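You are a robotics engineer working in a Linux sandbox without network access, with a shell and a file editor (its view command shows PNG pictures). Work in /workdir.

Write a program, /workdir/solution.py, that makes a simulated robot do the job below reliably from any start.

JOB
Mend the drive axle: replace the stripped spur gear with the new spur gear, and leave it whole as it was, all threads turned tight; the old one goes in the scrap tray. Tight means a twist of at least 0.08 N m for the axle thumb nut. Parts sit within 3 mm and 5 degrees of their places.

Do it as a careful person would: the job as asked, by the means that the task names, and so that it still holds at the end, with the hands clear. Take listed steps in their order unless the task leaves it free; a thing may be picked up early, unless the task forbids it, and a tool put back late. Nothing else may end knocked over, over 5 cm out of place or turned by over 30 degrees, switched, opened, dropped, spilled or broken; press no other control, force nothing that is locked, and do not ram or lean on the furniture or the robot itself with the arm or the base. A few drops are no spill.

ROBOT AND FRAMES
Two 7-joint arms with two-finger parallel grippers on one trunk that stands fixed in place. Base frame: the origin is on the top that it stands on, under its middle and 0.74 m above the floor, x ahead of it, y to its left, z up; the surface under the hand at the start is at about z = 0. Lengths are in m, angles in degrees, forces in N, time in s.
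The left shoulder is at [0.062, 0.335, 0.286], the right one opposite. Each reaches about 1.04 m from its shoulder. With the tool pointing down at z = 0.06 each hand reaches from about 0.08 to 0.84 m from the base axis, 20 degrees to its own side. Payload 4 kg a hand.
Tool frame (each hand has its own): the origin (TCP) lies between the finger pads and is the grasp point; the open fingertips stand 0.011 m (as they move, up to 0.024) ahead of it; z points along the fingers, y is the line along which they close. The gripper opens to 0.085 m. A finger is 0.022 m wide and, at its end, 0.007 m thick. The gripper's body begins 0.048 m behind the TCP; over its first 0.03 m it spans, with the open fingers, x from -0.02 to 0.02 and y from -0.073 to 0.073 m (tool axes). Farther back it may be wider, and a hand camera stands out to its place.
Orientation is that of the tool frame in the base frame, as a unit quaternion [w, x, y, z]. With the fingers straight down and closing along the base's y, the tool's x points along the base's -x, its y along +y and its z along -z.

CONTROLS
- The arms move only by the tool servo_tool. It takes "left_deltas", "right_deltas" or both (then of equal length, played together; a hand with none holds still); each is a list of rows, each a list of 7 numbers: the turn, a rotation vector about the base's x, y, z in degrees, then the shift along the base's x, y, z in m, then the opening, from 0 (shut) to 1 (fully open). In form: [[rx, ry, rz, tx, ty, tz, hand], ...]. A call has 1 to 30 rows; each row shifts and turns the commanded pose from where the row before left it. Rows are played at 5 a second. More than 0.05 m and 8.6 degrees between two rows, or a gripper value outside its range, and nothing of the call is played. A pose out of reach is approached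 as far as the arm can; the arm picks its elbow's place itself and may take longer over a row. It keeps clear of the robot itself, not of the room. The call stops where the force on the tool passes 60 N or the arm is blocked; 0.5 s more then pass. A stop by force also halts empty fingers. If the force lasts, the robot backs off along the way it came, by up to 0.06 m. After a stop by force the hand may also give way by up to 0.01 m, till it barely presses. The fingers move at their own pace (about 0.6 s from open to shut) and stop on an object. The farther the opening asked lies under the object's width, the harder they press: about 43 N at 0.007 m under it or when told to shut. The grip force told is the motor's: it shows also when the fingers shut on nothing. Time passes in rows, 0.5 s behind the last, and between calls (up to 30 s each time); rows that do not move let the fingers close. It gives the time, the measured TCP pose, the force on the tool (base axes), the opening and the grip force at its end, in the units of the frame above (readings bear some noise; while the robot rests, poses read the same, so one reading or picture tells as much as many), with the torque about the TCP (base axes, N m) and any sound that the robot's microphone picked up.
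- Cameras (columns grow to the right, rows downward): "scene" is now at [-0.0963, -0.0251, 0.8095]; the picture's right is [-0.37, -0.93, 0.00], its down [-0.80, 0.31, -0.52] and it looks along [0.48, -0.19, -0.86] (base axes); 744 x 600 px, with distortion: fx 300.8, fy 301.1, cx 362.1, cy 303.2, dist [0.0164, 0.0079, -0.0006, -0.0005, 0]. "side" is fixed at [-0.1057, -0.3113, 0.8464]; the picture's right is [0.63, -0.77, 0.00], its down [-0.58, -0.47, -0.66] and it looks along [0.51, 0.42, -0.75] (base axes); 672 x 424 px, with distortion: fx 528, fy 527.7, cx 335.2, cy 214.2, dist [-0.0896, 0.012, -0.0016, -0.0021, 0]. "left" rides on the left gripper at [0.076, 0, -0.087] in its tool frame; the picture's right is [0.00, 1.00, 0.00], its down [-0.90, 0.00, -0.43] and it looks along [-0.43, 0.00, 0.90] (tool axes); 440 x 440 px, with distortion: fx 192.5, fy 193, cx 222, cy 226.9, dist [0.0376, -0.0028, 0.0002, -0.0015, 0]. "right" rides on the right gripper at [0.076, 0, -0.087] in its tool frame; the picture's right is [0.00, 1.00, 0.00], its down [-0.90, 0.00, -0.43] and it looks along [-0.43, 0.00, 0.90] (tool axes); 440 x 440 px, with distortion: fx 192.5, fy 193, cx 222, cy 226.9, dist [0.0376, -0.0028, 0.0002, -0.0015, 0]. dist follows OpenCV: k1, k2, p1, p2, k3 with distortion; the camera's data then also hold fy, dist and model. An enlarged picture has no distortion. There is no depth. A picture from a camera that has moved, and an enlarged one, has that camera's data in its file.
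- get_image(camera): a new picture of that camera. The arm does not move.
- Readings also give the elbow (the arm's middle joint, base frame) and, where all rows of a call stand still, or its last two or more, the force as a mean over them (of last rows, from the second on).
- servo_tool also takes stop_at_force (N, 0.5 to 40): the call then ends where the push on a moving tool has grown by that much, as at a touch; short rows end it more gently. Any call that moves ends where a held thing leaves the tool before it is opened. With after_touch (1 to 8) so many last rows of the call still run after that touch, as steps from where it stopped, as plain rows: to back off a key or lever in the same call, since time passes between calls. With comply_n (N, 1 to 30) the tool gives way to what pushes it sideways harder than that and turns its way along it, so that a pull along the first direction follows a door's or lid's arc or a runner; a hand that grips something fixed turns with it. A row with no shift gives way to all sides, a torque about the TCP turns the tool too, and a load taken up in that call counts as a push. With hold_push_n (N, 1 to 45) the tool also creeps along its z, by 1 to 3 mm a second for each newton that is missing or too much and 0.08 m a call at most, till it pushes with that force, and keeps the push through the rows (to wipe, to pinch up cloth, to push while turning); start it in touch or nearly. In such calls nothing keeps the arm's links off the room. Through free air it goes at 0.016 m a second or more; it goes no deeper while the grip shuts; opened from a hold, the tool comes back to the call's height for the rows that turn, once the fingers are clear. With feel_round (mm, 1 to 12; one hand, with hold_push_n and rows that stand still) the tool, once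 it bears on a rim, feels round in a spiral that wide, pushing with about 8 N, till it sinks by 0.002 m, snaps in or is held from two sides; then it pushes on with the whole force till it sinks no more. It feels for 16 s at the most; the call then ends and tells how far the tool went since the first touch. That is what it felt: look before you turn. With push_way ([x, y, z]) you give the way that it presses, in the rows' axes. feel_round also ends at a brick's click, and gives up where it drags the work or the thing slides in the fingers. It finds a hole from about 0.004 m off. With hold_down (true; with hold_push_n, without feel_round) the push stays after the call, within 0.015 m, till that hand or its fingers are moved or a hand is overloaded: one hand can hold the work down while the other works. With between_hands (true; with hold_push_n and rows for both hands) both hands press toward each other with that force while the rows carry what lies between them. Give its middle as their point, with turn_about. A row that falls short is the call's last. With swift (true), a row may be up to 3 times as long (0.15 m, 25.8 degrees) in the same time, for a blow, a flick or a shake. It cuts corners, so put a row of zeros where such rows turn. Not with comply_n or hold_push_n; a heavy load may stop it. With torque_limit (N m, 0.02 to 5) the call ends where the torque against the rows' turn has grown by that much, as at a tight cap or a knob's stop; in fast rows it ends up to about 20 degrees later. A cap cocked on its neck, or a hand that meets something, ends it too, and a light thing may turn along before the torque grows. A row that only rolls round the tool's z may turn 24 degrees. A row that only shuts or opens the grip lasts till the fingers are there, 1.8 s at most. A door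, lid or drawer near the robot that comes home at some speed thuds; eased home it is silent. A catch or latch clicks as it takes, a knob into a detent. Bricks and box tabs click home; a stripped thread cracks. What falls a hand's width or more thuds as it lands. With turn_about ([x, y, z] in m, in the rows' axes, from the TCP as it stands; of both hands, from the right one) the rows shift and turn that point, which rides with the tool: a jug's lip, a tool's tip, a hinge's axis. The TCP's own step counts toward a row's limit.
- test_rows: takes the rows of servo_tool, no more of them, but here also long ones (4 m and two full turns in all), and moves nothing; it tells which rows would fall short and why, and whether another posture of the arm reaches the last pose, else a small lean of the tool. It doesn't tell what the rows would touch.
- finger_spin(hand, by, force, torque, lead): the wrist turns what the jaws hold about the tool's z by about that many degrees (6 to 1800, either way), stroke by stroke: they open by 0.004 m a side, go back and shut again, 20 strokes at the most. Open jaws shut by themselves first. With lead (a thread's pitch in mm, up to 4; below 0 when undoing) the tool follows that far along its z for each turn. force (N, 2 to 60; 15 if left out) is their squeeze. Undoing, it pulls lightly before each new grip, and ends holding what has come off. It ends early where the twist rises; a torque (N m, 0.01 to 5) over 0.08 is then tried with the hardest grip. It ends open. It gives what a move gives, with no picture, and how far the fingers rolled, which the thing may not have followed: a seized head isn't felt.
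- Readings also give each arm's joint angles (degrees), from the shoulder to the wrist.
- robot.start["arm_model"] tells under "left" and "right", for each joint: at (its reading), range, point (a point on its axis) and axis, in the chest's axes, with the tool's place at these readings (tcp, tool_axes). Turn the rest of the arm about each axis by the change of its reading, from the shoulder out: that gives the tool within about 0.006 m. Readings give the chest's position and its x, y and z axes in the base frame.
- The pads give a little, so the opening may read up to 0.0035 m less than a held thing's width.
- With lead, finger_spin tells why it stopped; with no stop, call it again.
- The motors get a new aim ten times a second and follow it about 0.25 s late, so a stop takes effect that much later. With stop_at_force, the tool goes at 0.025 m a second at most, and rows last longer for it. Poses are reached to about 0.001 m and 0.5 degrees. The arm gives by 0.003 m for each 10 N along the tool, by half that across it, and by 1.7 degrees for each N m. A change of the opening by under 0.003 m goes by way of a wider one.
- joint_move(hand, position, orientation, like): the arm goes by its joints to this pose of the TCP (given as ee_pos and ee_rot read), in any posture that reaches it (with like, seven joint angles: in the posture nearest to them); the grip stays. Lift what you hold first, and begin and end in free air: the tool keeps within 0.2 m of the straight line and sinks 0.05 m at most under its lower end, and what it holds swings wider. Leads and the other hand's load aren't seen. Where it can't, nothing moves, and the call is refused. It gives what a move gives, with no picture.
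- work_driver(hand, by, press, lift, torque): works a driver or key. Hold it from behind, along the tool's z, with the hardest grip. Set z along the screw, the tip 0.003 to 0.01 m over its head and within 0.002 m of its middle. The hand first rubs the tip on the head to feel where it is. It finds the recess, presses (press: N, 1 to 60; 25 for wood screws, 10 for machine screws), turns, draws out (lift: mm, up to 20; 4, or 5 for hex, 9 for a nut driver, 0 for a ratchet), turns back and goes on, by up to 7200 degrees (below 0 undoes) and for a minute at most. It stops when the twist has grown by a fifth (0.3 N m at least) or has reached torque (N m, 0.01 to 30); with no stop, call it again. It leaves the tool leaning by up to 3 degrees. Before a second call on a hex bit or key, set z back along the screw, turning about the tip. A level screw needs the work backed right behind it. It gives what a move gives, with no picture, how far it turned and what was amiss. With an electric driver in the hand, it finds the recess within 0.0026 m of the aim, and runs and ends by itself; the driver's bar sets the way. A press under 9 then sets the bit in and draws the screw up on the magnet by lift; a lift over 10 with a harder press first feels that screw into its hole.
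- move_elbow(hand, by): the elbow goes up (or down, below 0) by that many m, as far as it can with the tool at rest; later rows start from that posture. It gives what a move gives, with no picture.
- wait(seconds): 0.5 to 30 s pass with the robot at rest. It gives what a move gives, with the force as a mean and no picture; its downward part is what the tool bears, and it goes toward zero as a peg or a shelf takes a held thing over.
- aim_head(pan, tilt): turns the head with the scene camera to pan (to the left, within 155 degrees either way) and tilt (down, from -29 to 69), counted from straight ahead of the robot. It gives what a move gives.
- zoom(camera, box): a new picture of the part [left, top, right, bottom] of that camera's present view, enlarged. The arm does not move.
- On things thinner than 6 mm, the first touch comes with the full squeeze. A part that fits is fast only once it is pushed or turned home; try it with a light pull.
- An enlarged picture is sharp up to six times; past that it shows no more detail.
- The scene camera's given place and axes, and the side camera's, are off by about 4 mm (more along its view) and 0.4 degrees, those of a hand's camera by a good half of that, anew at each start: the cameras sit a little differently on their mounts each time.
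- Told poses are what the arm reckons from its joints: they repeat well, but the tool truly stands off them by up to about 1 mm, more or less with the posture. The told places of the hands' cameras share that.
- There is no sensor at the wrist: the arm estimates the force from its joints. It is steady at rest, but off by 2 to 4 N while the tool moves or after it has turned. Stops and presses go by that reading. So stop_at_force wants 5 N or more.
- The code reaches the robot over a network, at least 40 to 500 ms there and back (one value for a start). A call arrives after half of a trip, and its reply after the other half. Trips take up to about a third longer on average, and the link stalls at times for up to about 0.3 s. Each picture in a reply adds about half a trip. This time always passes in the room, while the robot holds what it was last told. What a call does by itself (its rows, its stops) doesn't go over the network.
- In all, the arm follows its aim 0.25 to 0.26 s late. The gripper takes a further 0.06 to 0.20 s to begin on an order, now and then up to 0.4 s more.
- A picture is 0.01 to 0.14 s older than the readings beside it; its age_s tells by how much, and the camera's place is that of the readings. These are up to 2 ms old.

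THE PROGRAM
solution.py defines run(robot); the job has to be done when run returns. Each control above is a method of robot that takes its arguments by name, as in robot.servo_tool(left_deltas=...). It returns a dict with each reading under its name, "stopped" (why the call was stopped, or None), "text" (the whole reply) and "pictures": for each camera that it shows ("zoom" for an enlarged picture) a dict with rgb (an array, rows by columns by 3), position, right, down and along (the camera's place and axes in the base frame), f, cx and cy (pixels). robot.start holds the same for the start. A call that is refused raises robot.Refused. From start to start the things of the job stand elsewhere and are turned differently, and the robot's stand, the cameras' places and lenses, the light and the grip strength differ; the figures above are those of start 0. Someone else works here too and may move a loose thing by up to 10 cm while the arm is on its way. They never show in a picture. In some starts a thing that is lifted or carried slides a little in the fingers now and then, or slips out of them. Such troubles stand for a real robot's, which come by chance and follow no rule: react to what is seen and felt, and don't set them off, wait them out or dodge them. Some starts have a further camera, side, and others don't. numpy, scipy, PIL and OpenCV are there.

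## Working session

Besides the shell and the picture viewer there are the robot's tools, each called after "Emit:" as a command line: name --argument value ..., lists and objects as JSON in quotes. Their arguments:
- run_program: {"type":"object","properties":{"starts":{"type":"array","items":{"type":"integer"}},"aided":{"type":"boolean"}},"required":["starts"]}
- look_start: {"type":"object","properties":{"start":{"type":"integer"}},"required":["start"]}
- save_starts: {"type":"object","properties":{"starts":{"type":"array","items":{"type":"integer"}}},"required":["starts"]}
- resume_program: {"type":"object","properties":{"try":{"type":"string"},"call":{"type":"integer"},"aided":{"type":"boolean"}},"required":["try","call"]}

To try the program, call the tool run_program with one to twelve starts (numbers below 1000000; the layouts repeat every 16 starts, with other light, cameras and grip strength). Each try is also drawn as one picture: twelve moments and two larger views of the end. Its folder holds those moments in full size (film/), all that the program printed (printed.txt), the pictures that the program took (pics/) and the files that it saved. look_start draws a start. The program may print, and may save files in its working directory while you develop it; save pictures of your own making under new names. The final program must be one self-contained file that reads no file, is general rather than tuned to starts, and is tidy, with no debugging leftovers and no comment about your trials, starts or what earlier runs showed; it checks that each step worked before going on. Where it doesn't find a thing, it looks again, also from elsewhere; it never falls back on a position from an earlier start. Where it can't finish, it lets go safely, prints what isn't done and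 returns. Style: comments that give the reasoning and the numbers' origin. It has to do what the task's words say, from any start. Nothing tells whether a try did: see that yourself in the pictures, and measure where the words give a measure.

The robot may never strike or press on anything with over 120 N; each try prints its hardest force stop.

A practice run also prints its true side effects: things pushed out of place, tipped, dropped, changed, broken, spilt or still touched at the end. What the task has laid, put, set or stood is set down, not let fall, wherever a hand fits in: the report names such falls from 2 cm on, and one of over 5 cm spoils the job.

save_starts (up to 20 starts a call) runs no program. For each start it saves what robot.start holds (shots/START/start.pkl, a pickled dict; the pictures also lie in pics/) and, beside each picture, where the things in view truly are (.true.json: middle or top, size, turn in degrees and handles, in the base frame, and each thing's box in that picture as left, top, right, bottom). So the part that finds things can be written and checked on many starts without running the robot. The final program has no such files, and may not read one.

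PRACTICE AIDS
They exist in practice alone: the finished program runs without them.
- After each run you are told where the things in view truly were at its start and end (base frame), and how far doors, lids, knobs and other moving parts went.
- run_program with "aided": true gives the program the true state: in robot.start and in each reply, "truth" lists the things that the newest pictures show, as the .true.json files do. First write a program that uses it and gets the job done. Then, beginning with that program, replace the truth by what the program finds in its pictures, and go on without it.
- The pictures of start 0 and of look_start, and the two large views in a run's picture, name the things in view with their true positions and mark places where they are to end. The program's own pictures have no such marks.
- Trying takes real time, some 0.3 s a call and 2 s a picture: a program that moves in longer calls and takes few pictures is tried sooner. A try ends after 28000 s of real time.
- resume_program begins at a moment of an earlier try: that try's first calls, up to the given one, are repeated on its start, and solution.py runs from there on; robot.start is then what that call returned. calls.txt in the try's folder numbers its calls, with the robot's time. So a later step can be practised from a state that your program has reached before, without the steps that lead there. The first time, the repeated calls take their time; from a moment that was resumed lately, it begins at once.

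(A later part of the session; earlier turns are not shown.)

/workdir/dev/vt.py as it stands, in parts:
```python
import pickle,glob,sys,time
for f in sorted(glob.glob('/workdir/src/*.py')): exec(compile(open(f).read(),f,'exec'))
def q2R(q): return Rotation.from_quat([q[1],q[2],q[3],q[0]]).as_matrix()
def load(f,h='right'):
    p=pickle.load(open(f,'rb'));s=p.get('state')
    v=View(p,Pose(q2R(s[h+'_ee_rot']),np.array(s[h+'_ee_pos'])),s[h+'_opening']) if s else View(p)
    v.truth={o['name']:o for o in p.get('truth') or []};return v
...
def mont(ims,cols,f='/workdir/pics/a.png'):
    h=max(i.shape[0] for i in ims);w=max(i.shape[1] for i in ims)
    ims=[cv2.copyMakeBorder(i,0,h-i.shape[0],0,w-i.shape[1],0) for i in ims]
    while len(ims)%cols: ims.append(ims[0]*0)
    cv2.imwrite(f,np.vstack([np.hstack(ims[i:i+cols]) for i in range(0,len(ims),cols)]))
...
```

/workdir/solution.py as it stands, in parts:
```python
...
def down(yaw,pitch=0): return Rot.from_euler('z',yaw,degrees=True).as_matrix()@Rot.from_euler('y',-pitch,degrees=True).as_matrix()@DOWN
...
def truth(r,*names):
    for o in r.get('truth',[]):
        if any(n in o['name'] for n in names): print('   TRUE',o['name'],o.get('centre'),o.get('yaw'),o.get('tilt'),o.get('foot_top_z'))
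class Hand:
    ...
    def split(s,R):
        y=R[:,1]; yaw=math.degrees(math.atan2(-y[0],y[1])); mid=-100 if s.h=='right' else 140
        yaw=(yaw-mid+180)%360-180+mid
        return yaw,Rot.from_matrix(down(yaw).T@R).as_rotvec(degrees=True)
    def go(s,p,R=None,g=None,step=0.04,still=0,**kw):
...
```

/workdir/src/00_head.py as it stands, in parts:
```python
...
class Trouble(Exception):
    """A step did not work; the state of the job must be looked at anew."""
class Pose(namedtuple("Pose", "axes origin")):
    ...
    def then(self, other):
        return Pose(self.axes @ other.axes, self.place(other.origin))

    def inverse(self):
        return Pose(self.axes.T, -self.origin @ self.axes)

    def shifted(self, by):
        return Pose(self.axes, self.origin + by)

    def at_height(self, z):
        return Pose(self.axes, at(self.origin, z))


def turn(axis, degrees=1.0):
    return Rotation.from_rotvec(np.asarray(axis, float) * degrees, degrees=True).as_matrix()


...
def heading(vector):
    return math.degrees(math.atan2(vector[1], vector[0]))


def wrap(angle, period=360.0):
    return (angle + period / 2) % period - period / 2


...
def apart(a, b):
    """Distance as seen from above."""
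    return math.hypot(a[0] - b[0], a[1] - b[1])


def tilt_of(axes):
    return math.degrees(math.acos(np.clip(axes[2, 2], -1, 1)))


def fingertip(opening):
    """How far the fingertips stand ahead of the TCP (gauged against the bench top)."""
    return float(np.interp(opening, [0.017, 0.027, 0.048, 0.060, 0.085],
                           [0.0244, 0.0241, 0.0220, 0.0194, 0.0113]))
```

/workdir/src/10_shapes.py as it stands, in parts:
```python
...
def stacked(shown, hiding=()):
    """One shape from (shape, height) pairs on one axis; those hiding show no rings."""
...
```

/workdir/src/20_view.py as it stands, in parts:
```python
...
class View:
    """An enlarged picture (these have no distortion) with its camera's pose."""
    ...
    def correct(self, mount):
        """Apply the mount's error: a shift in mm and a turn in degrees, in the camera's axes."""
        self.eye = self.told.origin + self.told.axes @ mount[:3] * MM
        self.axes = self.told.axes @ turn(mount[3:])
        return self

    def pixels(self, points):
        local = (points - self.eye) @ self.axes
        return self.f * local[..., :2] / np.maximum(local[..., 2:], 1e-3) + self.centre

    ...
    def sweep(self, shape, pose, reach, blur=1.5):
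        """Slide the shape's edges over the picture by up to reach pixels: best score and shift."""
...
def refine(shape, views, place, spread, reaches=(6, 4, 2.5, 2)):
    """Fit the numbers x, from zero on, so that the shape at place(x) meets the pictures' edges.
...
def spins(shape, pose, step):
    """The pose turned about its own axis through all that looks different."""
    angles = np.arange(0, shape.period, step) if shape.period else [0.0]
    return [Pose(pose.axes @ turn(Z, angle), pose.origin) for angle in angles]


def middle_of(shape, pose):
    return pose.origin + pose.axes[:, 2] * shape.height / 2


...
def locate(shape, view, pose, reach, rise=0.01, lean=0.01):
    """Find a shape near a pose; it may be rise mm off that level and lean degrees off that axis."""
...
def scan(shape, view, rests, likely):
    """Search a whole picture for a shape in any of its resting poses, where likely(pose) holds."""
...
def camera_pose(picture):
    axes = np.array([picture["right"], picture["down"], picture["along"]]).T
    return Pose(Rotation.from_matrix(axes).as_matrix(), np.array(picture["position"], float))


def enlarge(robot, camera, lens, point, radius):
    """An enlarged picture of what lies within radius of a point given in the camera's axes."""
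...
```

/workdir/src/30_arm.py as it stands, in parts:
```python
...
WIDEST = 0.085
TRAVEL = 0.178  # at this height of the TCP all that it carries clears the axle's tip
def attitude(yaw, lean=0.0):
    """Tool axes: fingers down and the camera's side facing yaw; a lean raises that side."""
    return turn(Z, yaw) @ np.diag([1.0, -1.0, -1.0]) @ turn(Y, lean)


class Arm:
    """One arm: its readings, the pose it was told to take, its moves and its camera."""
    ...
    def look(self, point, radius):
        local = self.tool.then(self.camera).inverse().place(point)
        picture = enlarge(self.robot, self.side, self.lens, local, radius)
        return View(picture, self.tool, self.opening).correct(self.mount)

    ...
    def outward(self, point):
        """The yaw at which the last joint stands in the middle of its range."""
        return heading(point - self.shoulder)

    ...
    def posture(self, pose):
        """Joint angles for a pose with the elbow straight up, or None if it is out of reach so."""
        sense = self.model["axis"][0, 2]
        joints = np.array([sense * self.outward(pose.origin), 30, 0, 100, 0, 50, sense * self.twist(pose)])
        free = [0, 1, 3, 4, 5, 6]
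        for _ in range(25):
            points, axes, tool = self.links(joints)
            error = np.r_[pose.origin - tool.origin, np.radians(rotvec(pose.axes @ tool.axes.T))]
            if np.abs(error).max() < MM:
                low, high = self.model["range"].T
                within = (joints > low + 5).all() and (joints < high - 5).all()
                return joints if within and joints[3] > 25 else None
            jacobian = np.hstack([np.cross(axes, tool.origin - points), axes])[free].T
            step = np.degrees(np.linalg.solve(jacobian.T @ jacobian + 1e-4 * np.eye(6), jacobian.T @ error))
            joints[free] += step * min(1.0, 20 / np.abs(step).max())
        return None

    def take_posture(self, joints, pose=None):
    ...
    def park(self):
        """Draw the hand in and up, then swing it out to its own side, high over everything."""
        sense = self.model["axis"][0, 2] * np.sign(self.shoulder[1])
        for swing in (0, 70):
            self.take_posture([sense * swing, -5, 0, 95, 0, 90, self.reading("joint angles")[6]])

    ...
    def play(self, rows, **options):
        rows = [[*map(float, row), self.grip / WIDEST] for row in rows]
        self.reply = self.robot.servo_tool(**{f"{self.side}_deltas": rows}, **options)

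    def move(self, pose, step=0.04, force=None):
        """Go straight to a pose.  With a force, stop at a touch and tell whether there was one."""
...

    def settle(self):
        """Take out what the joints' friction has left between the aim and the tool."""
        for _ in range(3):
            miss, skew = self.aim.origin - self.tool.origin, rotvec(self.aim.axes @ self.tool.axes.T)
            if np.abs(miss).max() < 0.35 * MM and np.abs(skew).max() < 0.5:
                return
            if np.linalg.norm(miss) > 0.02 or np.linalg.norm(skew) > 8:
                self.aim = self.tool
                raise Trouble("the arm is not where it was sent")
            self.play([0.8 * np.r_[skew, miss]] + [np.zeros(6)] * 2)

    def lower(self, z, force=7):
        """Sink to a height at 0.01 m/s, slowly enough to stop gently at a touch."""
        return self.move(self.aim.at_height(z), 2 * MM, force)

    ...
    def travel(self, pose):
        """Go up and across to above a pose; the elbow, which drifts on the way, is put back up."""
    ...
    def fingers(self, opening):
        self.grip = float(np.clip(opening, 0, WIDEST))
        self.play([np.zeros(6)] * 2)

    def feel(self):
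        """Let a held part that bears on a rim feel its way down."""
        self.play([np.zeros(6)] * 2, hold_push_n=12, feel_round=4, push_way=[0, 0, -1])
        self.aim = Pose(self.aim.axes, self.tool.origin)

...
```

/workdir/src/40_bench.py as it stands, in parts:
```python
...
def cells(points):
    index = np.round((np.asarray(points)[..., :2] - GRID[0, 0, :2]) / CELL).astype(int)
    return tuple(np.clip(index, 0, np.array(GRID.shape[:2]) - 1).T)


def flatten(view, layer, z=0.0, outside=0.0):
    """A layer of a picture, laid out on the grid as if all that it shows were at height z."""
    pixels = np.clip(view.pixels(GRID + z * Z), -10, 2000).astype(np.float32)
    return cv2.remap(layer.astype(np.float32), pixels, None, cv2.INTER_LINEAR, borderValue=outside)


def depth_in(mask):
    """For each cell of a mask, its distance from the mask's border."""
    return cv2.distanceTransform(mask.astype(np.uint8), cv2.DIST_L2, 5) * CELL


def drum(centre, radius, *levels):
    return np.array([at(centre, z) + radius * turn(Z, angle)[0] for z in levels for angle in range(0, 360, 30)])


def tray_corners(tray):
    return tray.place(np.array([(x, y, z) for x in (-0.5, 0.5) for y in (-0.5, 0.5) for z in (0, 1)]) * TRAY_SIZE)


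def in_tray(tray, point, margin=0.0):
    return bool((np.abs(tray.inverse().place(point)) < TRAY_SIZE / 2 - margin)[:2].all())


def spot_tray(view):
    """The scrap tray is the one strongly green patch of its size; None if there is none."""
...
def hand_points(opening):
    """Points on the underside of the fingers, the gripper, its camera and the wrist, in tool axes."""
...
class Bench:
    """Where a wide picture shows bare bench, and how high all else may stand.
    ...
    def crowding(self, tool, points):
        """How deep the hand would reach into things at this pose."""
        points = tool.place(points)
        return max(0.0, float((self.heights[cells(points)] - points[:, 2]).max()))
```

```bash
cd /workdir && cat > src/50_job.py <<'E'


# ---------------------------------------------------------------- the job

# seat: the height of its foot on the axle; width: the opening that holds it;
# bite: how far over its foot the fingertips stand, just clear of what lies beneath.
Part = namedtuple("Part", "name shape seat width bite")
NUT = Part("thumb nut", NUT_SHAPE, 0.1166, 0.0173, 0.001)
CONE = Part("thrust cone", CONE_SHAPE, 0.102, 0.0157, 0.0045)
WHEEL = Part("foam wheel", WHEEL_SHAPE, 0.072, 0.0517, 0.008)
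HUB = Part("drive hub", HUB_SHAPE, 0.060, 0.0173, 0.005)
OLD_GEAR = Part("stripped gear", GEAR_SHAPE, 0.050, 0.0475, 0.001)
NEW_GEAR = Part("new gear", GEAR_SHAPE, 0.050, 0.048, 0.001)

TIP = 0.126  # the top of the shaft
THREAD_START = 0.121  # the nut's foot rests here, over the shaft's plain end, before it is turned
PITCH = 0.8  # mm, an M5 thread
TIGHT = 0.16  # N m: twice what is asked, and less than makes the fingers slip round the nut
PALM = 0.048
PLAY = 0.014  # the fingers open this much wider than a part


class Job:
    def __init__(self, robot):
        self.robot = robot
        self.arms = [Arm(robot, "left"), Arm(robot, "right")]
        self.arm = None
        self.head, self.head_error = robot.start["pictures"]["scene"], np.zeros(3)
        self.axle = self.tray = None
        self.loose = {}  # where each part that is off the axle was last seen
        self.spins = {}  # how the holes of the gear and of the wheel stood on the axle
        self.held = self.hold = None  # the part in the hand, and its pose in the tool's axes

    # Looking about

    def overview(self, point, radius):
        local = camera_pose(self.head).inverse().place(point)
        view = View(enlarge(self.robot, "scene", self.head, local, radius))
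        view.eye = view.eye + self.head_error
        return view

    def survey(self, *solids):
        view = self.overview(self.axle.origin, 0.38)
        self.tray = spot_tray(view) or self.tray
        centre = self.axle.origin
        top = 0.062 if WHEEL in self.loose else 0.108
        solids = [*solids, drum(centre, 0.064, 0, 0.004), drum(centre, 0.036, 0, 0.032),
                  drum(centre, 0.027, 0, top), drum(centre, 0.009, 0, TIP)]
        return Bench(view, solids + ([tray_corners(self.tray)] if self.tray else []), self.arms)

    def view_from_above(self, point):
        """A wide picture with the hand's camera (it stands 0.076 m out) right over a point."""
        arm = self.arm
        axes = attitude(arm.outward(point))
        reach = np.clip(apart(point, arm.shoulder) - 0.076, 0.3, 0.62)
        arm.travel(Pose(axes, at(arm.shoulder + reach * axes[:, 0], 0.22)))
        return arm.look(at(point, 0), 0.24)

    def find_axle(self):
        for pan in (None, 0, -35, 35):
            if pan is not None:
                self.robot.aim_head(pan=pan, tilt=60)
                self.head = self.robot.get_image(camera="scene")["pictures"]["scene"]
            view = self.overview(turn(Z, pan or 0) @ X * 0.3, 0.38)
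            rests = spins(AXLE_SHAPE, Pose(UPRIGHT, 0 * Z), 10)
            fits = scan(AXLE_SHAPE, view, rests, lambda pose: True)
            if fits and fits[0].match > 0.6:
                return fits[0].pose
            if pan is None:
                for arm in self.arms:
                    arm.park()
        raise Trouble("the axle is not to be seen")

    def prepare(self):
        """Find the axle, choose the arm, and gauge that hand's camera on the axle."""
        rough = self.axle = self.find_axle()
        self.survey()
        # The arms work best about 0.5 m from their shoulders.
        self.arm, idle = sorted(self.arms, key=lambda arm: abs(apart(arm.shoulder, rough.origin) - 0.5))
        idle.park()
        above = self.over_axle(0.26)
        joints = self.arm.posture(above)
        if joints is None or not self.arm.take_posture(joints, above):
            self.arm.travel(above)
        self.calibrate()
        self.head_error = self.head_error + self.axle.origin - rough.origin

    def over_axle(self, z=TRAVEL, twist=0.0):
        return Pose(attitude(self.arm.outward(self.axle.origin) + twist), at(self.axle.origin, z))

    def calibrate(self):
        """The axle stands still while the hand turns over it: that gives it and the camera's mount."""
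        arm, views, seen = self.arm, [], []
        arm.fingers(WIDEST)
        arm.mount = np.zeros(6)
        mark = 0.11 * Z
        for z, twist, back in ((0.22, 0, 0), (TRAVEL, 0, 0.06), (0.16, 70, 0), (0.16, -70, 0), (0.16, 0, 0)):
            pose = self.over_axle(z, twist)
            arm.move(pose.shifted(-back * pose.axes[:, 0]))
            arm.rest()
            view = arm.look(self.axle.origin + mark, 0.045)
            fit = max((locate(AXLE_SHAPE, view, self.axle.shifted(rise * Z), 0.025, rise=3)
                       for rise in (-4 * MM, 0, 4 * MM)), key=lambda fit: fit.match)
            if fit.match < 0.4:
                raise Trouble("the hand's camera does not show the axle")
            views.append(view)
            seen.append(view.told.inverse().place(fit.pose.origin + mark))
            self.axle = fit.pose.at_height(0)
        spread = np.array([2, 2, 3, 0.3, 0.3, 0.3])

        def misses(x):
            found = [view.correct(x[:6]).eye + view.axes @ point for view, point in zip(views, seen)]
            return np.r_[0.2 * x[:6] / spread, ((found - self.axle.origin - mark) / MM - at(x[6:], 0)).ravel()]

        first = np.r_[least_squares(misses, np.zeros(8)).x, 0]

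        def place(x):
            for view in views:
                view.correct((first + x)[:6])
            return Pose(self.axle.axes @ turn(Z, x[8]), self.axle.origin + at((first + x)[6:8], 0) * MM)

        fit, x = refine(AXLE_SHAPE, views, place, [*spread, 3, 3, 5])
        if fit.match < 0.3:
            raise Trouble("the pictures of the axle do not agree")
        arm.mount = (first + x)[:6]
        last = locate(AXLE_SHAPE, views[-1], fit.pose, 2 * MM).pose
        self.axle = Pose(UPRIGHT, at(last.origin, 0))

    def on_axle(self, part):
        """The pose of a part on the shaft, at whatever height; None if it is not there."""
        arm = self.arm
        arm.travel(self.over_axle())
        arm.fingers(WIDEST)
        arm.rest()
        shape = stacked([(part.shape, part.seat)], [(SHAFT_SHAPE, 0)])
        view = arm.look(at(self.axle.origin, (part.seat + TIP + part.shape.height) / 2), part.shape.radius + 0.02)
        poses = [pose for lift in np.arange(0, TIP - part.seat, 2 * MM)
                 for pose in spins(shape, self.axle.at_height(lift), 5)]
        pose = max(poses, key=lambda pose: view.sweep(shape, pose, 4)[0])
        fit = refine(shape, [view], lambda x: Pose(turn(Z, x[3]) @ pose.axes, pose.origin + x[:3] * MM),
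                     [0.3, 0.3, 3, 5])[0]
        lift = self.lift_of(view, fit.pose.origin + (part.seat + part.shape.height) * Z) - part.seat - part.shape.height
        LOG("on_axle", part.name, round(fit.match, 2), (fit.pose.origin - self.axle.origin) / MM, round(lift / MM, 2))
        return Pose(fit.pose.axes, at(self.axle.origin, part.seat + lift)) if fit.match > 0.35 else None

    def lift_of(self, view, point):
        """The height at which the line of sight to a point passes the axle."""
        ray, gap = point - view.eye, self.axle.origin - view.eye
        return view.eye[2] + ray[2] * (ray[:2] @ gap[:2]) / (ray[:2] @ ray[:2])

    def views_about(self, point):
        """Wide pictures, one after the other: the head's, then the hand's from over several places."""
        yield self.overview(point, 0.2)
        yield self.overview(self.axle.origin, 0.38)
        yield self.view_from_above(point)
        for bearing in (0, 90, 270, 180):
            way = turn(Z, heading(self.axle.origin) + bearing) @ X
            yield self.view_from_above(self.axle.origin + way * (0.2 if bearing % 180 else 0.04))

    def search(self, part):
        """Look for a part all over the bench."""
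        centre = self.loose.get(part, self.axle).origin
        bench = self.survey()
        shape = FAR_GEAR_SHAPE if part.shape is GEAR_SHAPE else part.shape
        for view in self.views_about(at(centre, 0)):
            def likely(pose):
                on_bench = bench.unknown[cells(pose.origin)] < 0.09 and apart(pose.origin, self.axle.origin) > 0.025
                return on_bench and has_colour(part, view, pose)

            fits = scan(shape, view, spins(shape, Pose(UPRIGHT, 0 * Z), 9), likely)
            LOG("search", part.name, [(round(f.match, 2), f.pose.origin / MM) for f in fits[:3]])
            if fits and fits[0].match > 0.65:
                self.loose[part] = fits[0].pose
                return
        raise Trouble(f"the {part.name} is not to be seen")

    def find_tray(self):
        for view in self.views_about(self.tray.origin if self.tray else self.axle.origin):
            tray = spot_tray(view)
            if tray:
                self.tray = tray
                return
        raise Trouble("the scrap tray is not to be seen")

    # Gripping

    def choose(self, tools, opening, bench):
        """Of these poses of the tool, the plainest one that has room and is within reach."""
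        arm, points = self.arm, hand_points(opening)

        def cost(tool):
            return bench.crowding(tool, points) / (2 * MM) + (arm.twist(tool) / 60) ** 2 + (180 - tilt_of(tool.axes)) / 3

        for tool in sorted(tools, key=cost):
            if abs(arm.twist(tool)) < 125 and all(arm.posture(pose) is not None for pose in (tool, tool.at_height(TRAVEL))):
                LOG("choose", round(arm.twist(tool)), round(180 - tilt_of(tool.axes)), round(bench.crowding(tool, points) / MM, 1))
                return tool
        raise Trouble("the place is out of reach")

    def reach_down(self, tool, clear):
        """Down to a pose: briskly till clear above it, then feeling the way."""
        arm = self.arm
        arm.move(tool.shifted(clear * Z), 0.02)
        arm.settle()
        if arm.lower(tool.origin[2]) and arm.aim.origin[2] > tool.origin[2] + 5 * MM:
            raise Trouble("something is in the fingers' way")

    def grip(self, part, pose):
        self.arm.fingers(part.width - 0.01)
        if abs(self.arm.opening - part.width) > 3 * MM:
            raise Trouble(f"the fingers missed the {part.name}")
        self.held, self.hold = part, self.arm.tool.inverse().then(pose)

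    def carried(self):
        return self.arm.tool.then(self.hold)

    def check_hold(self):
        """See how the part now sits in the fingers; it may have slid."""
        arm, part = self.arm, self.held
        if abs(arm.opening - part.width) > 3 * MM:
            raise Trouble(f"the {part.name} slipped out")
        expected = self.carried()
        view = arm.look(middle_of(part.shape, expected), part.shape.radius + 0.014)
        fit = locate(part.shape, view, expected, 7 * MM, rise=3, lean=3)
        hold = arm.tool.inverse().then(fit.pose)
        LOG("hold", part.name, round(fit.match, 2), hold.origin / MM, "was", self.hold.origin / MM, "axis", np.degrees(hold.axes[:2, 2]), np.degrees(self.hold.axes[:2, 2]))
        if fit.match < 0.3:
            raise Trouble(f"the {part.name} sits askew in the fingers")
        # A single picture tells a lean to about 3 degrees only; less than that is left alone.
        if math.degrees(math.acos(min(1.0, fit.pose.axes[:, 2] @ expected.axes[:, 2]))) < 3:
            fit = locate(part.shape, view, expected, 7 * MM, rise=3)
        self.hold = arm.tool.inverse().then(fit.pose)

    def release(self, opening):
        self.arm.fingers(opening)
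        self.held = None
        self.arm.rise()

    def pull_off(self, part, pose):
        """Draw a part up and off the shaft."""
        arm = self.arm
        self.spins.setdefault(part.shape, heading(pose.axes[:, 0]))
        if part is NUT:
            self.unscrew(pose)
        else:
            # Upright, the palm would meet the shaft before the fingers were round a gear.
            tool = grasp(part, pose, arm.outward(pose.origin), 24 if part.shape is GEAR_SHAPE else 0)
            arm.fingers(part.width + PLAY)
            arm.travel(tool)
            self.reach_down(tool, part.shape.height)
            arm.settle()
            self.grip(part, pose)
        clear = arm.aim.shifted((TIP + 4 * MM - self.carried().origin[2]) * Z)
        if arm.move(clear, 5 * MM, 25):
            raise Trouble(f"the {part.name} sticks on the axle")
        self.loose[part] = self.carried()

    def pick_up(self, part):
        """Take a part from the bench, looking again at each stage in case it has been moved."""
        arm, pose = self.arm, self.loose[part]
        shape, opening = part.shape, part.width + PLAY
        bench = self.survey(drum(pose.origin, shape.radius, 0, shape.height))
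        bench.heights[np.linalg.norm((GRID - pose.origin)[..., :2], axis=-1) < shape.radius + 0.01] = 0
        tool = self.choose([grasp(part, pose, arm.outward(pose.origin) + twist, lean, 0.011)
                            for twist in range(-120, 121, 15) for lean in (0, 12, -12, 24, -24)], opening, bench)
        arm.fingers(opening)
        arm.travel(tool)
        for clear in (0.06, shape.height + 0.004):
            arm.move(tool.shifted(clear * Z), 0.025)
            arm.rest()
            fit = locate(shape, arm.look(middle_of(shape, pose), shape.radius + 0.02), pose, 0.015, rise=1.5)
            LOG("pick", part.name, round(fit.match, 2), fit.pose.origin / MM, (fit.pose.origin - pose.origin) / MM)
            if fit.match < 0.35:
                return False
            found = fit.pose.at_height(fit.pose.origin[2] if fit.pose.origin[2] > 2 * MM else 0)
            tool, pose = tool.shifted(found.origin - pose.origin), found
            self.loose[part] = pose
        self.reach_down(tool, clear)
        self.grip(part, pose)
        arm.move(arm.aim.shifted(0.02 * Z), 0.01)
        return True

    def fetch(self, part):
        """Get a part into the hand from wherever it is."""
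        if self.held is part:
            return
        if part not in self.loose:
            pose = self.on_axle(part)
            if pose:
                return self.pull_off(part, pose)
        elif self.loose[part].origin[2] < 0.02 and self.pick_up(part):
            return
        self.arm.travel(self.over_axle(0.26))
        self.search(part)
        if not self.pick_up(part):
            raise Trouble(f"the {part.name} is not where it seemed to be")

    # Putting

    def presenting(self, foot, twist=0.0):
        """The tool's pose that has the held part upright with its foot at a point."""
        axes = attitude(self.arm.outward(foot) + twist)
        pivot = np.cross(axes @ self.hold.axes[:, 2], Z)
        axes = turn(pivot / (np.linalg.norm(pivot) + 1e-9), tilt_of(axes @ self.hold.axes)) @ axes
        return Pose(axes, foot - axes @ self.hold.origin)

    def carry_to(self, foot, bench):
        tools = [self.presenting(foot, twist) for twist in range(-120, 121, 15)]
        tool = self.choose(tools, self.held.width + PLAY, bench)
        self.arm.travel(tool)
        return tool

    def set_down(self, tool):
        """Lower the held part till it bears, and only then let go."""
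        arm, part = self.arm, self.held
        arm.move(tool.shifted(0.04 * Z), 0.025)
        if not arm.lower(tool.origin[2] - 6 * MM) or arm.aim.origin[2] > tool.origin[2] + 9 * MM:
            raise Trouble(f"the {part.name} does not come to stand")
        self.loose[part] = Pose(turn(Z, heading(self.carried().axes[:, 0])), at(self.carried().origin, 0))
        self.release(part.width + PLAY)

    def set_aside(self, part):
        """Stand a part on bare bench, near the axle but clear of all that is tall."""
        self.fetch(part)
        bench = self.survey()
        reach, distance = (np.linalg.norm((GRID - point)[..., :2], axis=-1)
                           for point in (self.arm.shoulder, self.axle.origin))
        cost = (distance + 20 * np.maximum(part.shape.radius + 0.035 - bench.room, 0)
                + 4 * np.maximum(0.11 - depth_in(bench.heights < 0.1), 0)
                + 4 * np.maximum(np.abs(reach - 0.48) - 0.16, 0))
        self.check_hold()
        self.set_down(self.carry_to(GRID[np.unravel_index(np.argmin(cost), cost.shape)], bench))

    def scrap(self, part):
        """Lay a part in the middle of the scrap tray."""
        arm = self.arm
        self.fetch(part)
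        self.check_hold()
        self.find_tray()
        tool = self.carry_to(at(self.tray.origin, TRAY_FLOOR), self.survey())
        arm.rest()
        tray = spot_tray(arm.look(self.tray.origin, 0.15))
        if tray is None:
            raise Trouble("the scrap tray is no longer there")
        self.tray = tray
        tool = tool.shifted(at(tray.origin - tool.then(self.hold).origin, 0))
        arm.travel(tool)
        self.set_down(tool)
        self.check_scrapped(part)

    def check_scrapped(self, part):
        view = self.view_from_above(self.tray.origin)
        self.tray = spot_tray(view) or self.tray
        view = self.arm.look(self.tray.origin, 0.08)
        fit = locate(FAR_GEAR_SHAPE, view, self.tray.at_height(TRAY_FLOOR), 0.04, rise=3)
        LOG("scrapped", round(fit.match, 2), self.tray.inverse().place(fit.pose.origin) / MM)
        if fit.match < 0.4 or not in_tray(self.tray, fit.pose.origin, 0.018):
            raise Trouble(f"the {part.name} does not lie in the tray")

    def slide_on(self, part, level):
        """Lower the held part over the shaft till its foot is at this level."""
        arm = self.arm
        start = at(self.axle.origin, TIP + 7 * MM)
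        twist = 0.0
        arm.travel(self.presenting(start))
        for _ in range(2):
            self.check_hold()
            if part.shape.period:
                spin = heading(self.presenting(start).then(self.hold).axes[:, 0])
                twist = wrap(self.spins[part.shape] - spin, part.shape.period)
            arm.move(self.presenting(start, twist), 0.01)
            arm.settle()
        # The palm must stay over the shaft's tip, so a gear slides the last few millimetres alone.
        lowest = TIP - PALM + 2 * MM if tilt_of(arm.aim.axes) > 160 else 0.0
        for _ in range(4):
            touched = arm.lower(max(lowest, arm.tool.origin[2] + level - 4 * MM - self.carried().origin[2]))
            self.check_hold()
            LOG("slide_on", part.name, touched, round((self.carried().origin[2] - level) / MM, 1), (self.carried().origin - self.axle.origin)[:2] / MM)
            if not touched or self.carried().origin[2] < level + 2.5 * MM:
                return
            arm.feel()
        raise Trouble(f"the {part.name} does not go onto the axle")

    def mount(self, part):
        """Put a part on the axle, and see that it sits at its height."""
        self.fetch(part)
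        self.slide_on(part, THREAD_START if part is NUT else part.seat)
        del self.loose[part]
        if part is NUT:
            return self.screw_on()
        self.release(part.width + PLAY)
        pose = self.on_axle(part)
        if pose is None or pose.origin[2] > part.seat + 2.5 * MM:
            raise Trouble(f"the {part.name} is not seated")

    # The thread

    def reach_nut(self, pose):
        if pose is None:
            raise Trouble("the nut is not on the axle")
        self.arm.fingers(NUT.width + PLAY)
        self.reach_down(grasp(NUT, pose, self.arm.outward(pose.origin)), NUT_SHAPE.height)
        self.arm.settle()

    def unscrew(self, pose):
        """Turn the nut (it has about six turns of thread) till it comes away in the fingers."""
        arm = self.arm
        for _ in range(8):
            self.reach_nut(pose)
            hold = arm.tool.inverse().then(pose)
            if "come off" in arm.spin(-900, lead=-PITCH, force=25):
                return self.grip(NUT, arm.tool.then(hold))
            pose = self.on_axle(NUT)
        raise Trouble("the nut does not come off")

    def screw_on(self):
        """Run the nut down.  It is tight once it sits at its height and twice resists the torque."""
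        arm, resisted = self.arm, False
        self.held = None
        for _ in range(9):
            stopped = "torque" in arm.spin(90 if resisted else 900, lead=PITCH, force=20, torque=TIGHT)
            pose = self.on_axle(NUT)
            if stopped and resisted:
                if pose is None or pose.origin[2] > NUT.seat + 1.5 * MM:
                    raise Trouble("the nut jams before it is home")
                return
            resisted = stopped
            self.reach_nut(pose)
        raise Trouble("the nut does not become tight")

    # The whole

    def recover(self):
        """Get clear after a trouble; a part that is still in the fingers stays there."""
        arm = self.arm
        if arm is None:
            return
        arm.rest()
        if self.held is None or abs(arm.opening - self.held.width) > 3 * MM:
            if self.held:
                self.loose.pop(self.held, None)
            self.held = None
            arm.fingers(max(arm.grip, arm.opening + PLAY) if arm.grip < arm.opening + 2 * MM else arm.grip)
        arm.rise()

    def persist(self, step, *parts):
        for left in range(5, -1, -1):
            try:
                if left < 5:
                    self.recover()
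                return step(*parts)
            except (Trouble, self.robot.Refused) as trouble:
                if not left:
                    raise
                print(f"Trying again: {trouble}.")

    def steps(self):
        return [("find the axle", self.prepare), ("find the new gear", self.search, NEW_GEAR),
                ("find the scrap tray", self.find_tray),
                *((f"take off the {part.name}", self.set_aside, part) for part in (NUT, CONE, WHEEL, HUB)),
                ("lay the stripped gear in the scrap tray", self.scrap, OLD_GEAR),
                *((f"put on the {part.name}", self.mount, part) for part in (NEW_GEAR, HUB, WHEEL, CONE, NUT))]


def grasp(part, pose, yaw, lean=0.0, corner=0.0):
    """The tool's pose for gripping an upright part; corner keeps a leaning finger off the bench."""
    axes = attitude(yaw, lean)
    tips = pose.origin + (part.bite + corner * abs(axes[2, 0])) * Z
    return Pose(axes, tips - fingertip(part.width) * axes[:, 2])


def has_colour(part, view, pose):
    """Whether a wide picture has the part's colour there, judged against the bench's grey."""
    mask = np.zeros(view.size[::-1], np.uint8)
    outline = view.pixels(pose.place(drum(0 * Z, 0.8 * part.shape.radius, 0, part.shape.height)))
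    cv2.fillConvexPoly(mask, cv2.convexHull(outline.astype(np.int32)), 1)
    if not mask.any():
        return False
    red, green, blue = (np.median(view.rgb[mask > 0], axis=0) + 5) / (np.median(view.rgb[::8, ::8], axis=(0, 1)) + 5)
    if part is NUT:
        return red > 1.8 * max(green, blue)
    if part is HUB:
        return blue > 1.4 * green
    grey = max(red, green, blue) < 1.5 * min(red, green, blue)
    return {NEW_GEAR: grey and green > 0.7, OLD_GEAR: green < 0.7, WHEEL: blue < 0.5, CONE: grey}[part]


def run(robot):
    job = Job(robot)
    steps = job.steps()
    try:
        while steps:
            LOG("=====", steps[0][0])
            job.persist(*steps[0][1:])
            steps.pop(0)
        job.arm.travel(job.over_axle(0.28))
        print("The axle is mended and the stripped gear lies in the scrap tray.")
    except (Trouble, robot.Refused) as trouble:
        print(f"Stopped, as {trouble}. Not done: {'; '.join(step[0] for step in steps)}.")
E
python - <<'E'
s=open('/workdir/src/30_arm.py').read()
s=s.replace('''    def settle(self):''','''    def rest(self):
        """The arm creeps for a moment after a move, and a picture is older than its readings."""
        self.play([np.zeros(6)] * 2)

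    def settle(self):''')
s=s.replace('''        self.grip = float(np.clip(opening, 0, WIDEST))
        self.play([np.zeros(6)] * 2)''','''        self.grip = float(np.clip(opening, 0, WIDEST))
        self.rest()''')
open('/workdir/src/30_arm.py','w').write(s)
E
cat > dev/shim.py <<'E'

# ---- dev shim
import sys,pickle,traceback,time
np.set_printoptions(precision=2,suppress=True,linewidth=220)
_log=None
def LOG(*a):
    print(*a,file=_log or sys.stdout)
class Proxy:
    def __init__(s,r): s._r=r;s.start=r.start;s.Refused=r.Refused;s.last=r.start;s.n=0;s.truth={};s.job=None
    def __getattr__(s,name):
        def call(**kw):
            s.n+=1
            try: r=getattr(s._r,name)(**kw)
            except s.Refused as e: LOG('  !REFUSED',name,e);s.n-=1;raise
            h=s.job.arm.side if s.job and s.job.arm else 'left'
            if name=='zoom':
                z=dict(r['pictures']['zoom']);z['camera']=kw['camera'];z['truth']=r.get('truth')
                z['state']={k:v for k,v in s.last.items() if k not in('pictures','arm_model')}
                j=s.job
                if j and j.arm: z['mount']=j.arm.mount;z['axle']=tuple(j.axle);z['head_error']=j.head_error
                who=sys._getframe(3).f_code.co_name
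                z['rgb']=None;pickle.dump(z,open(f'v{s.n:03d}_{who}.pkl','wb'));cv2.imwrite(f'v{s.n:03d}_{who}.png',r['pictures']['zoom']['rgb'][:,:,::-1])
                LOG(f'  #{s.n} zoom',kw['camera'],who)
                for o in r.get('truth') or []:
                    if 'centre' in o:
                        t=(o['centre'],o.get('yaw'),o.get('tilt'))
                        if s.truth.get(o['name'])!=t and any(k in o['name'] for k in('gear','hub','wheel','cone','axle','tray')): LOG('      TRUE',o['name'],*t)
                        s.truth[o['name']]=t
            elif 'clock' in r:
                s.last=r;h=kw.get('hand',h)
                extra=[l for l in r['text'].split('\n') if not l.startswith(('clock','left_','right_','chest','head','stopped')) and 'joints allow' not in l]
                fr=sys._getframe(1);who=fr.f_code.co_name if fr.f_code.co_name!='play' else fr.f_back.f_code.co_name
                LOG(f'  #{s.n} {who} t',r['clock'],np.array(r[h+'_ee_pos'])*1000,'F',r[h+'_contact_force'],'o',r[h+'_opening'],'g',r[h+'_grasp_force'],'j',np.round(r[h+'_joint angles']).astype(int),'|',(r['stopped'] or '')[:150],[e[:200] for e in extra] or '')
            return r
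        return call
_run=run;_init=Job.__init__
def _init2(self,robot): _init(self,robot);robot.job=self
Job.__init__=_init2
_print=print
def print(*a,**k):
    _print(*a,**k)
    if 'file' not in k and _log: _print('PRINT',*a,file=_log)
def run(robot):
    global _log
    _log=open('log.txt','w',buffering=1)
    try: _run(Proxy(robot))
    except Exception: print(traceback.format_exc()[-900:])
E
cat > dev/build.py <<'E'
import glob,sys,re
s=''.join(open(f).read() for f in sorted(glob.glob('/workdir/src/*.py')))
if 'final' in sys.argv: s=re.sub(r'(?m)^\s*LOG\(.*\n','',s) if 0 else ''.join(l for l in s.splitlines(True) if not l.lstrip().startswith('LOG('))
else:
    s+=open('/workdir/dev/shim.py').read()
    for f in sys.argv[1:]: s+='\n'+open(f).read()
open('/workdir/solution.py','w').write(s);compile(s,'solution.py','exec');print(s.count('\n'),'lines')
E
cat >> dev/vt.py <<'E'
LOG=print
def loadv(f):
    f=glob.glob(f+'*.pkl')[0] if not f.endswith('.pkl') else f
    p=pickle.load(open(f,'rb'));p['rgb']=cv2.imread(f[:-3]+'png')[:,:,::-1].copy();s=p['state'];h=p['camera']
    if h in('left','right'): v=View(p,Pose(q2R(s[h+'_ee_rot']),np.array(s[h+'_ee_pos'])),s[h+'_opening']).correct(p['mount'])
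    else: v=View(p);v.eye=v.eye+p.get('head_error',0)
    v.truth={o['name']:o for o in p.get('truth') or []};v.p=p;v.axle=Pose(*p['axle']) if 'axle' in p else None;return v
E
cat > dev/t3.py <<'E'
exec(open('dev/vt.py').read())
class R: pass
ims=[]
for s in (1,2,4,6,11,14):
    r=R();r.start=pickle.load(open(f'shots/{s}/start.pkl','rb'));j=Job(r)
    v=load(f'runs/008_start{s}/scene0.pkl');v.tool=None
    j.overview=lambda *a:v
    t=time.time();j.axle=j.find_axle();b=j.survey()
    j.arm=sorted(j.arms, key=lambda arm: abs(apart(arm.shoulder, j.axle.origin) - 0.5))[0]
    print(s,j.arm.side,j.axle.origin,j.tray.origin,v.truth['scrap tray']['centre'],j.arm.posture(j.over_axle()),j.arm.posture(grasp(OLD_GEAR,j.axle.at_height(.05),j.arm.outward(j.axle.origin),24)),round(time.time()-t,1),spot_tray(load(f'runs/008_start{s}/over.pkl')))
    im=np.dstack([b.bare*120,np.clip(b.heights*2000,0,255),flatten(v,v.rgb[...,0])]).astype('uint8')[::-1,::-1][100:,130:620]
    ims.append(im)
mont(ims,3)
E
python dev/t3.py; python dev/build.py
```

```text
1 left [ 0.28 -0.06  0.  ] [0.3 0.1 0. ] [0.297, 0.095, 0.013] [60.48 26.87  0.   96.68  0.01 56.45  0.16] [ 60.44  30.13   0.   130.14   1.16  -4.27  -0.96] 2.7 Pose(axes=array([[-0.1 , -0.99,  0.  ],
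       [ 0.99, -0.1 ,  0.  ],
       [ 0.  ,  0.  ,  1.  ]]), origin=array([0.29, 0.1 , 0.  ]))
2 left [ 0.27 -0.12 -0.  ] [ 0.28 -0.23  0.  ] [0.28, -0.235, 0.013] [64.4  31.98  0.   87.58 -0.   60.45  0.16] [ 64.41  32.91   0.   122.09  -1.98   1.01   2.12] 2.7 Pose(axes=array([[-0.95, -0.31,  0.  ],
       [ 0.31, -0.95,  0.  ],
       [ 0.  ,  0.  ,  1.  ]]), origin=array([ 0.28, -0.24,  0.  ]))
4 left [ 0.37 -0.12  0.  ] [0.39 0.04 0.  ] [0.397, 0.045, 0.013] [55.64 38.11  0.   76.22  0.   65.66  0.14] [ 55.59  36.51   0.   112.7   -0.44   6.79   0.61] 2.9 Pose(axes=array([[-0.1 , -0.99,  0.  ],
       [ 0.99, -0.1 ,  0.  ],
       [ 0.  ,  0.  ,  1.  ]]), origin=array([0.4 , 0.04, 0.  ]))
1190 linesTraceback (most recent call last):
  File "/workdir/dev/t3.py", line 10, in <module>
    print(s,j.arm.side,j.axle.origin,j.tray.origin,v.truth['scrap tray']['centre'],j.arm.posture(j.over_axle()),j.arm.posture(grasp(OLD_GEAR,j.axle.at_height(.05),j.arm.outward(j.axle.origin),24)),round(time.time()-t,1),spot_tray(load(f'runs/008_start{s}/over.pkl')))
                                                   ~~~~~~~^^^^^^^^^^^^^^
KeyError: 'scrap tray'
```

View /workdir/pics/a.png

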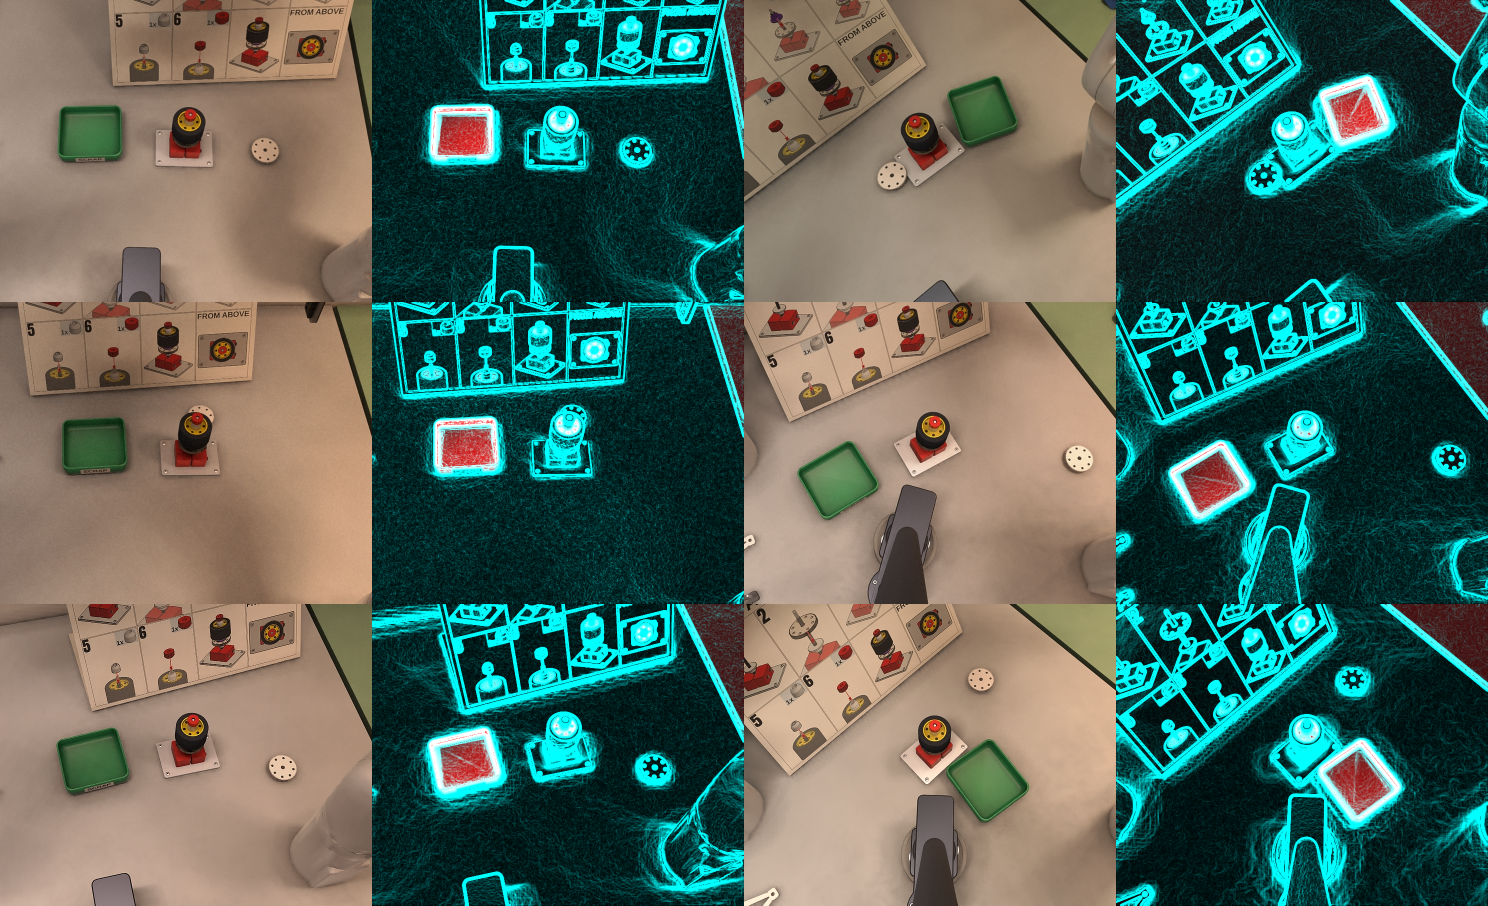

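```bash
cd /workdir && cat > dev/ed.py <<'E'
def ed(f,*pairs):
    f='/workdir/src/'+f if '/' not in f else f
    s=open(f).read()
    for a,b in zip(pairs[::2],pairs[1::2]):
        assert s.count(a)==1,(s.count(a),a)
        s=s.replace(a,b)
    open(f,'w').write(s)
E
python - <<'E'
exec(open('/workdir/dev/ed.py').read())
ed('30_arm.py','''                return joints if within and joints[3] > 25 else None''','''                # A straight elbow or wrist would be singular.
                return joints if within and joints[3] > 25 and joints[5] > 15 else None''')
ed('50_job.py','''        # The arms work best about 0.5 m from their shoulders.
        self.arm, idle = sorted(self.arms, key=lambda arm: abs(apart(arm.shoulder, rough.origin) - 0.5))''',
'''        # With the fingers down, an arm works well from 0.32 to 0.62 m off its shoulder.
        self.arm, idle = sorted(self.arms, key=lambda arm: max(abs(apart(arm.shoulder, rough.origin) - 0.47), 0.15))''',
'''            tool = grasp(part, pose, arm.outward(pose.origin), 24 if part.shape is GEAR_SHAPE else 0)
''','''            tool = self.choose([grasp(part, pose, arm.outward(pose.origin) + twist, 24 * (part.shape is GEAR_SHAPE))
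                                for twist in TWISTS], part.width + PLAY)
''',
'''    def choose(self, tools, opening, bench):''','''    def choose(self, tools, opening):''',
'''        arm, points = self.arm, hand_points(opening)''','''        arm, bench, points = self.arm, self.bench, hand_points(opening)''',
'''        return Bench(view, solids + ([tray_corners(self.tray)] if self.tray else []), self.arms)''',
'''        self.bench = Bench(view, solids + ([tray_corners(self.tray)] if self.tray else []), self.arms)
        return self.bench''',
'''for twist in range(-120, 121, 15) for lean in (0, 12, -12, 24, -24)], opening, bench)''','''for twist in TWISTS for lean in (0, 12, -12, 24, -24)], opening)''',
'''    def carry_to(self, foot, bench):
        tools = [self.presenting(foot, twist) for twist in range(-120, 121, 15)]
        tool = self.choose(tools, self.held.width + PLAY, bench)''','''    def carry_to(self, foot):
        tool = self.choose([self.presenting(foot, twist) for twist in TWISTS], self.held.width + PLAY)''',
'''cost.shape)], bench))''','''cost.shape)]))''',
'''        tool = self.carry_to(at(self.tray.origin, TRAY_FLOOR), self.survey())''','''        self.survey()
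        tool = self.carry_to(at(self.tray.origin, TRAY_FLOOR))''',
'''PALM = 0.048
''','''PALM = 0.048
TWISTS = range(-120, 121, 15)
''','''self.axle = self.tray = None''','''self.axle = self.tray = self.bench = None''')
E
sed -i "s/,v.truth\['scrap tray'\]\['centre'\]//; s/,spot_tray(load(f'runs\/008_start{s}\/over.pkl'))//" dev/t3.py; python dev/t3.py && python dev/build.py
```

```text
1 left [ 0.28 -0.06  0.  ] [0.3 0.1 0. ] [60.48 26.87  0.   96.68  0.01 56.45  0.16] None 3.4
2 left [ 0.27 -0.12 -0.  ] [ 0.28 -0.23  0.  ] [64.4  31.98  0.   87.58 -0.   60.45  0.16] None 3.5
4 left [ 0.37 -0.12  0.  ] [0.39 0.04 0.  ] [55.64 38.11  0.   76.22  0.   65.66  0.14] None 3.4
6 right [0.18 0.01 0.  ] [0.08 0.14 0.  ] [ 70.34  16.91   0.   112.8   -0.01  50.29   0.21] None 3.4
11 left [ 0.28 -0.17  0.  ] [ 0.3  -0.01  0.  ] [66.38 38.04  0.   76.39  0.   65.57  0.15] None 3.4
14 right [0.18 0.   0.  ] [ 0.13 -0.09  0.  ] [ 69.64  15.46   0.   114.94  -0.01  49.61   0.22] None 3.3
1194 lines
```

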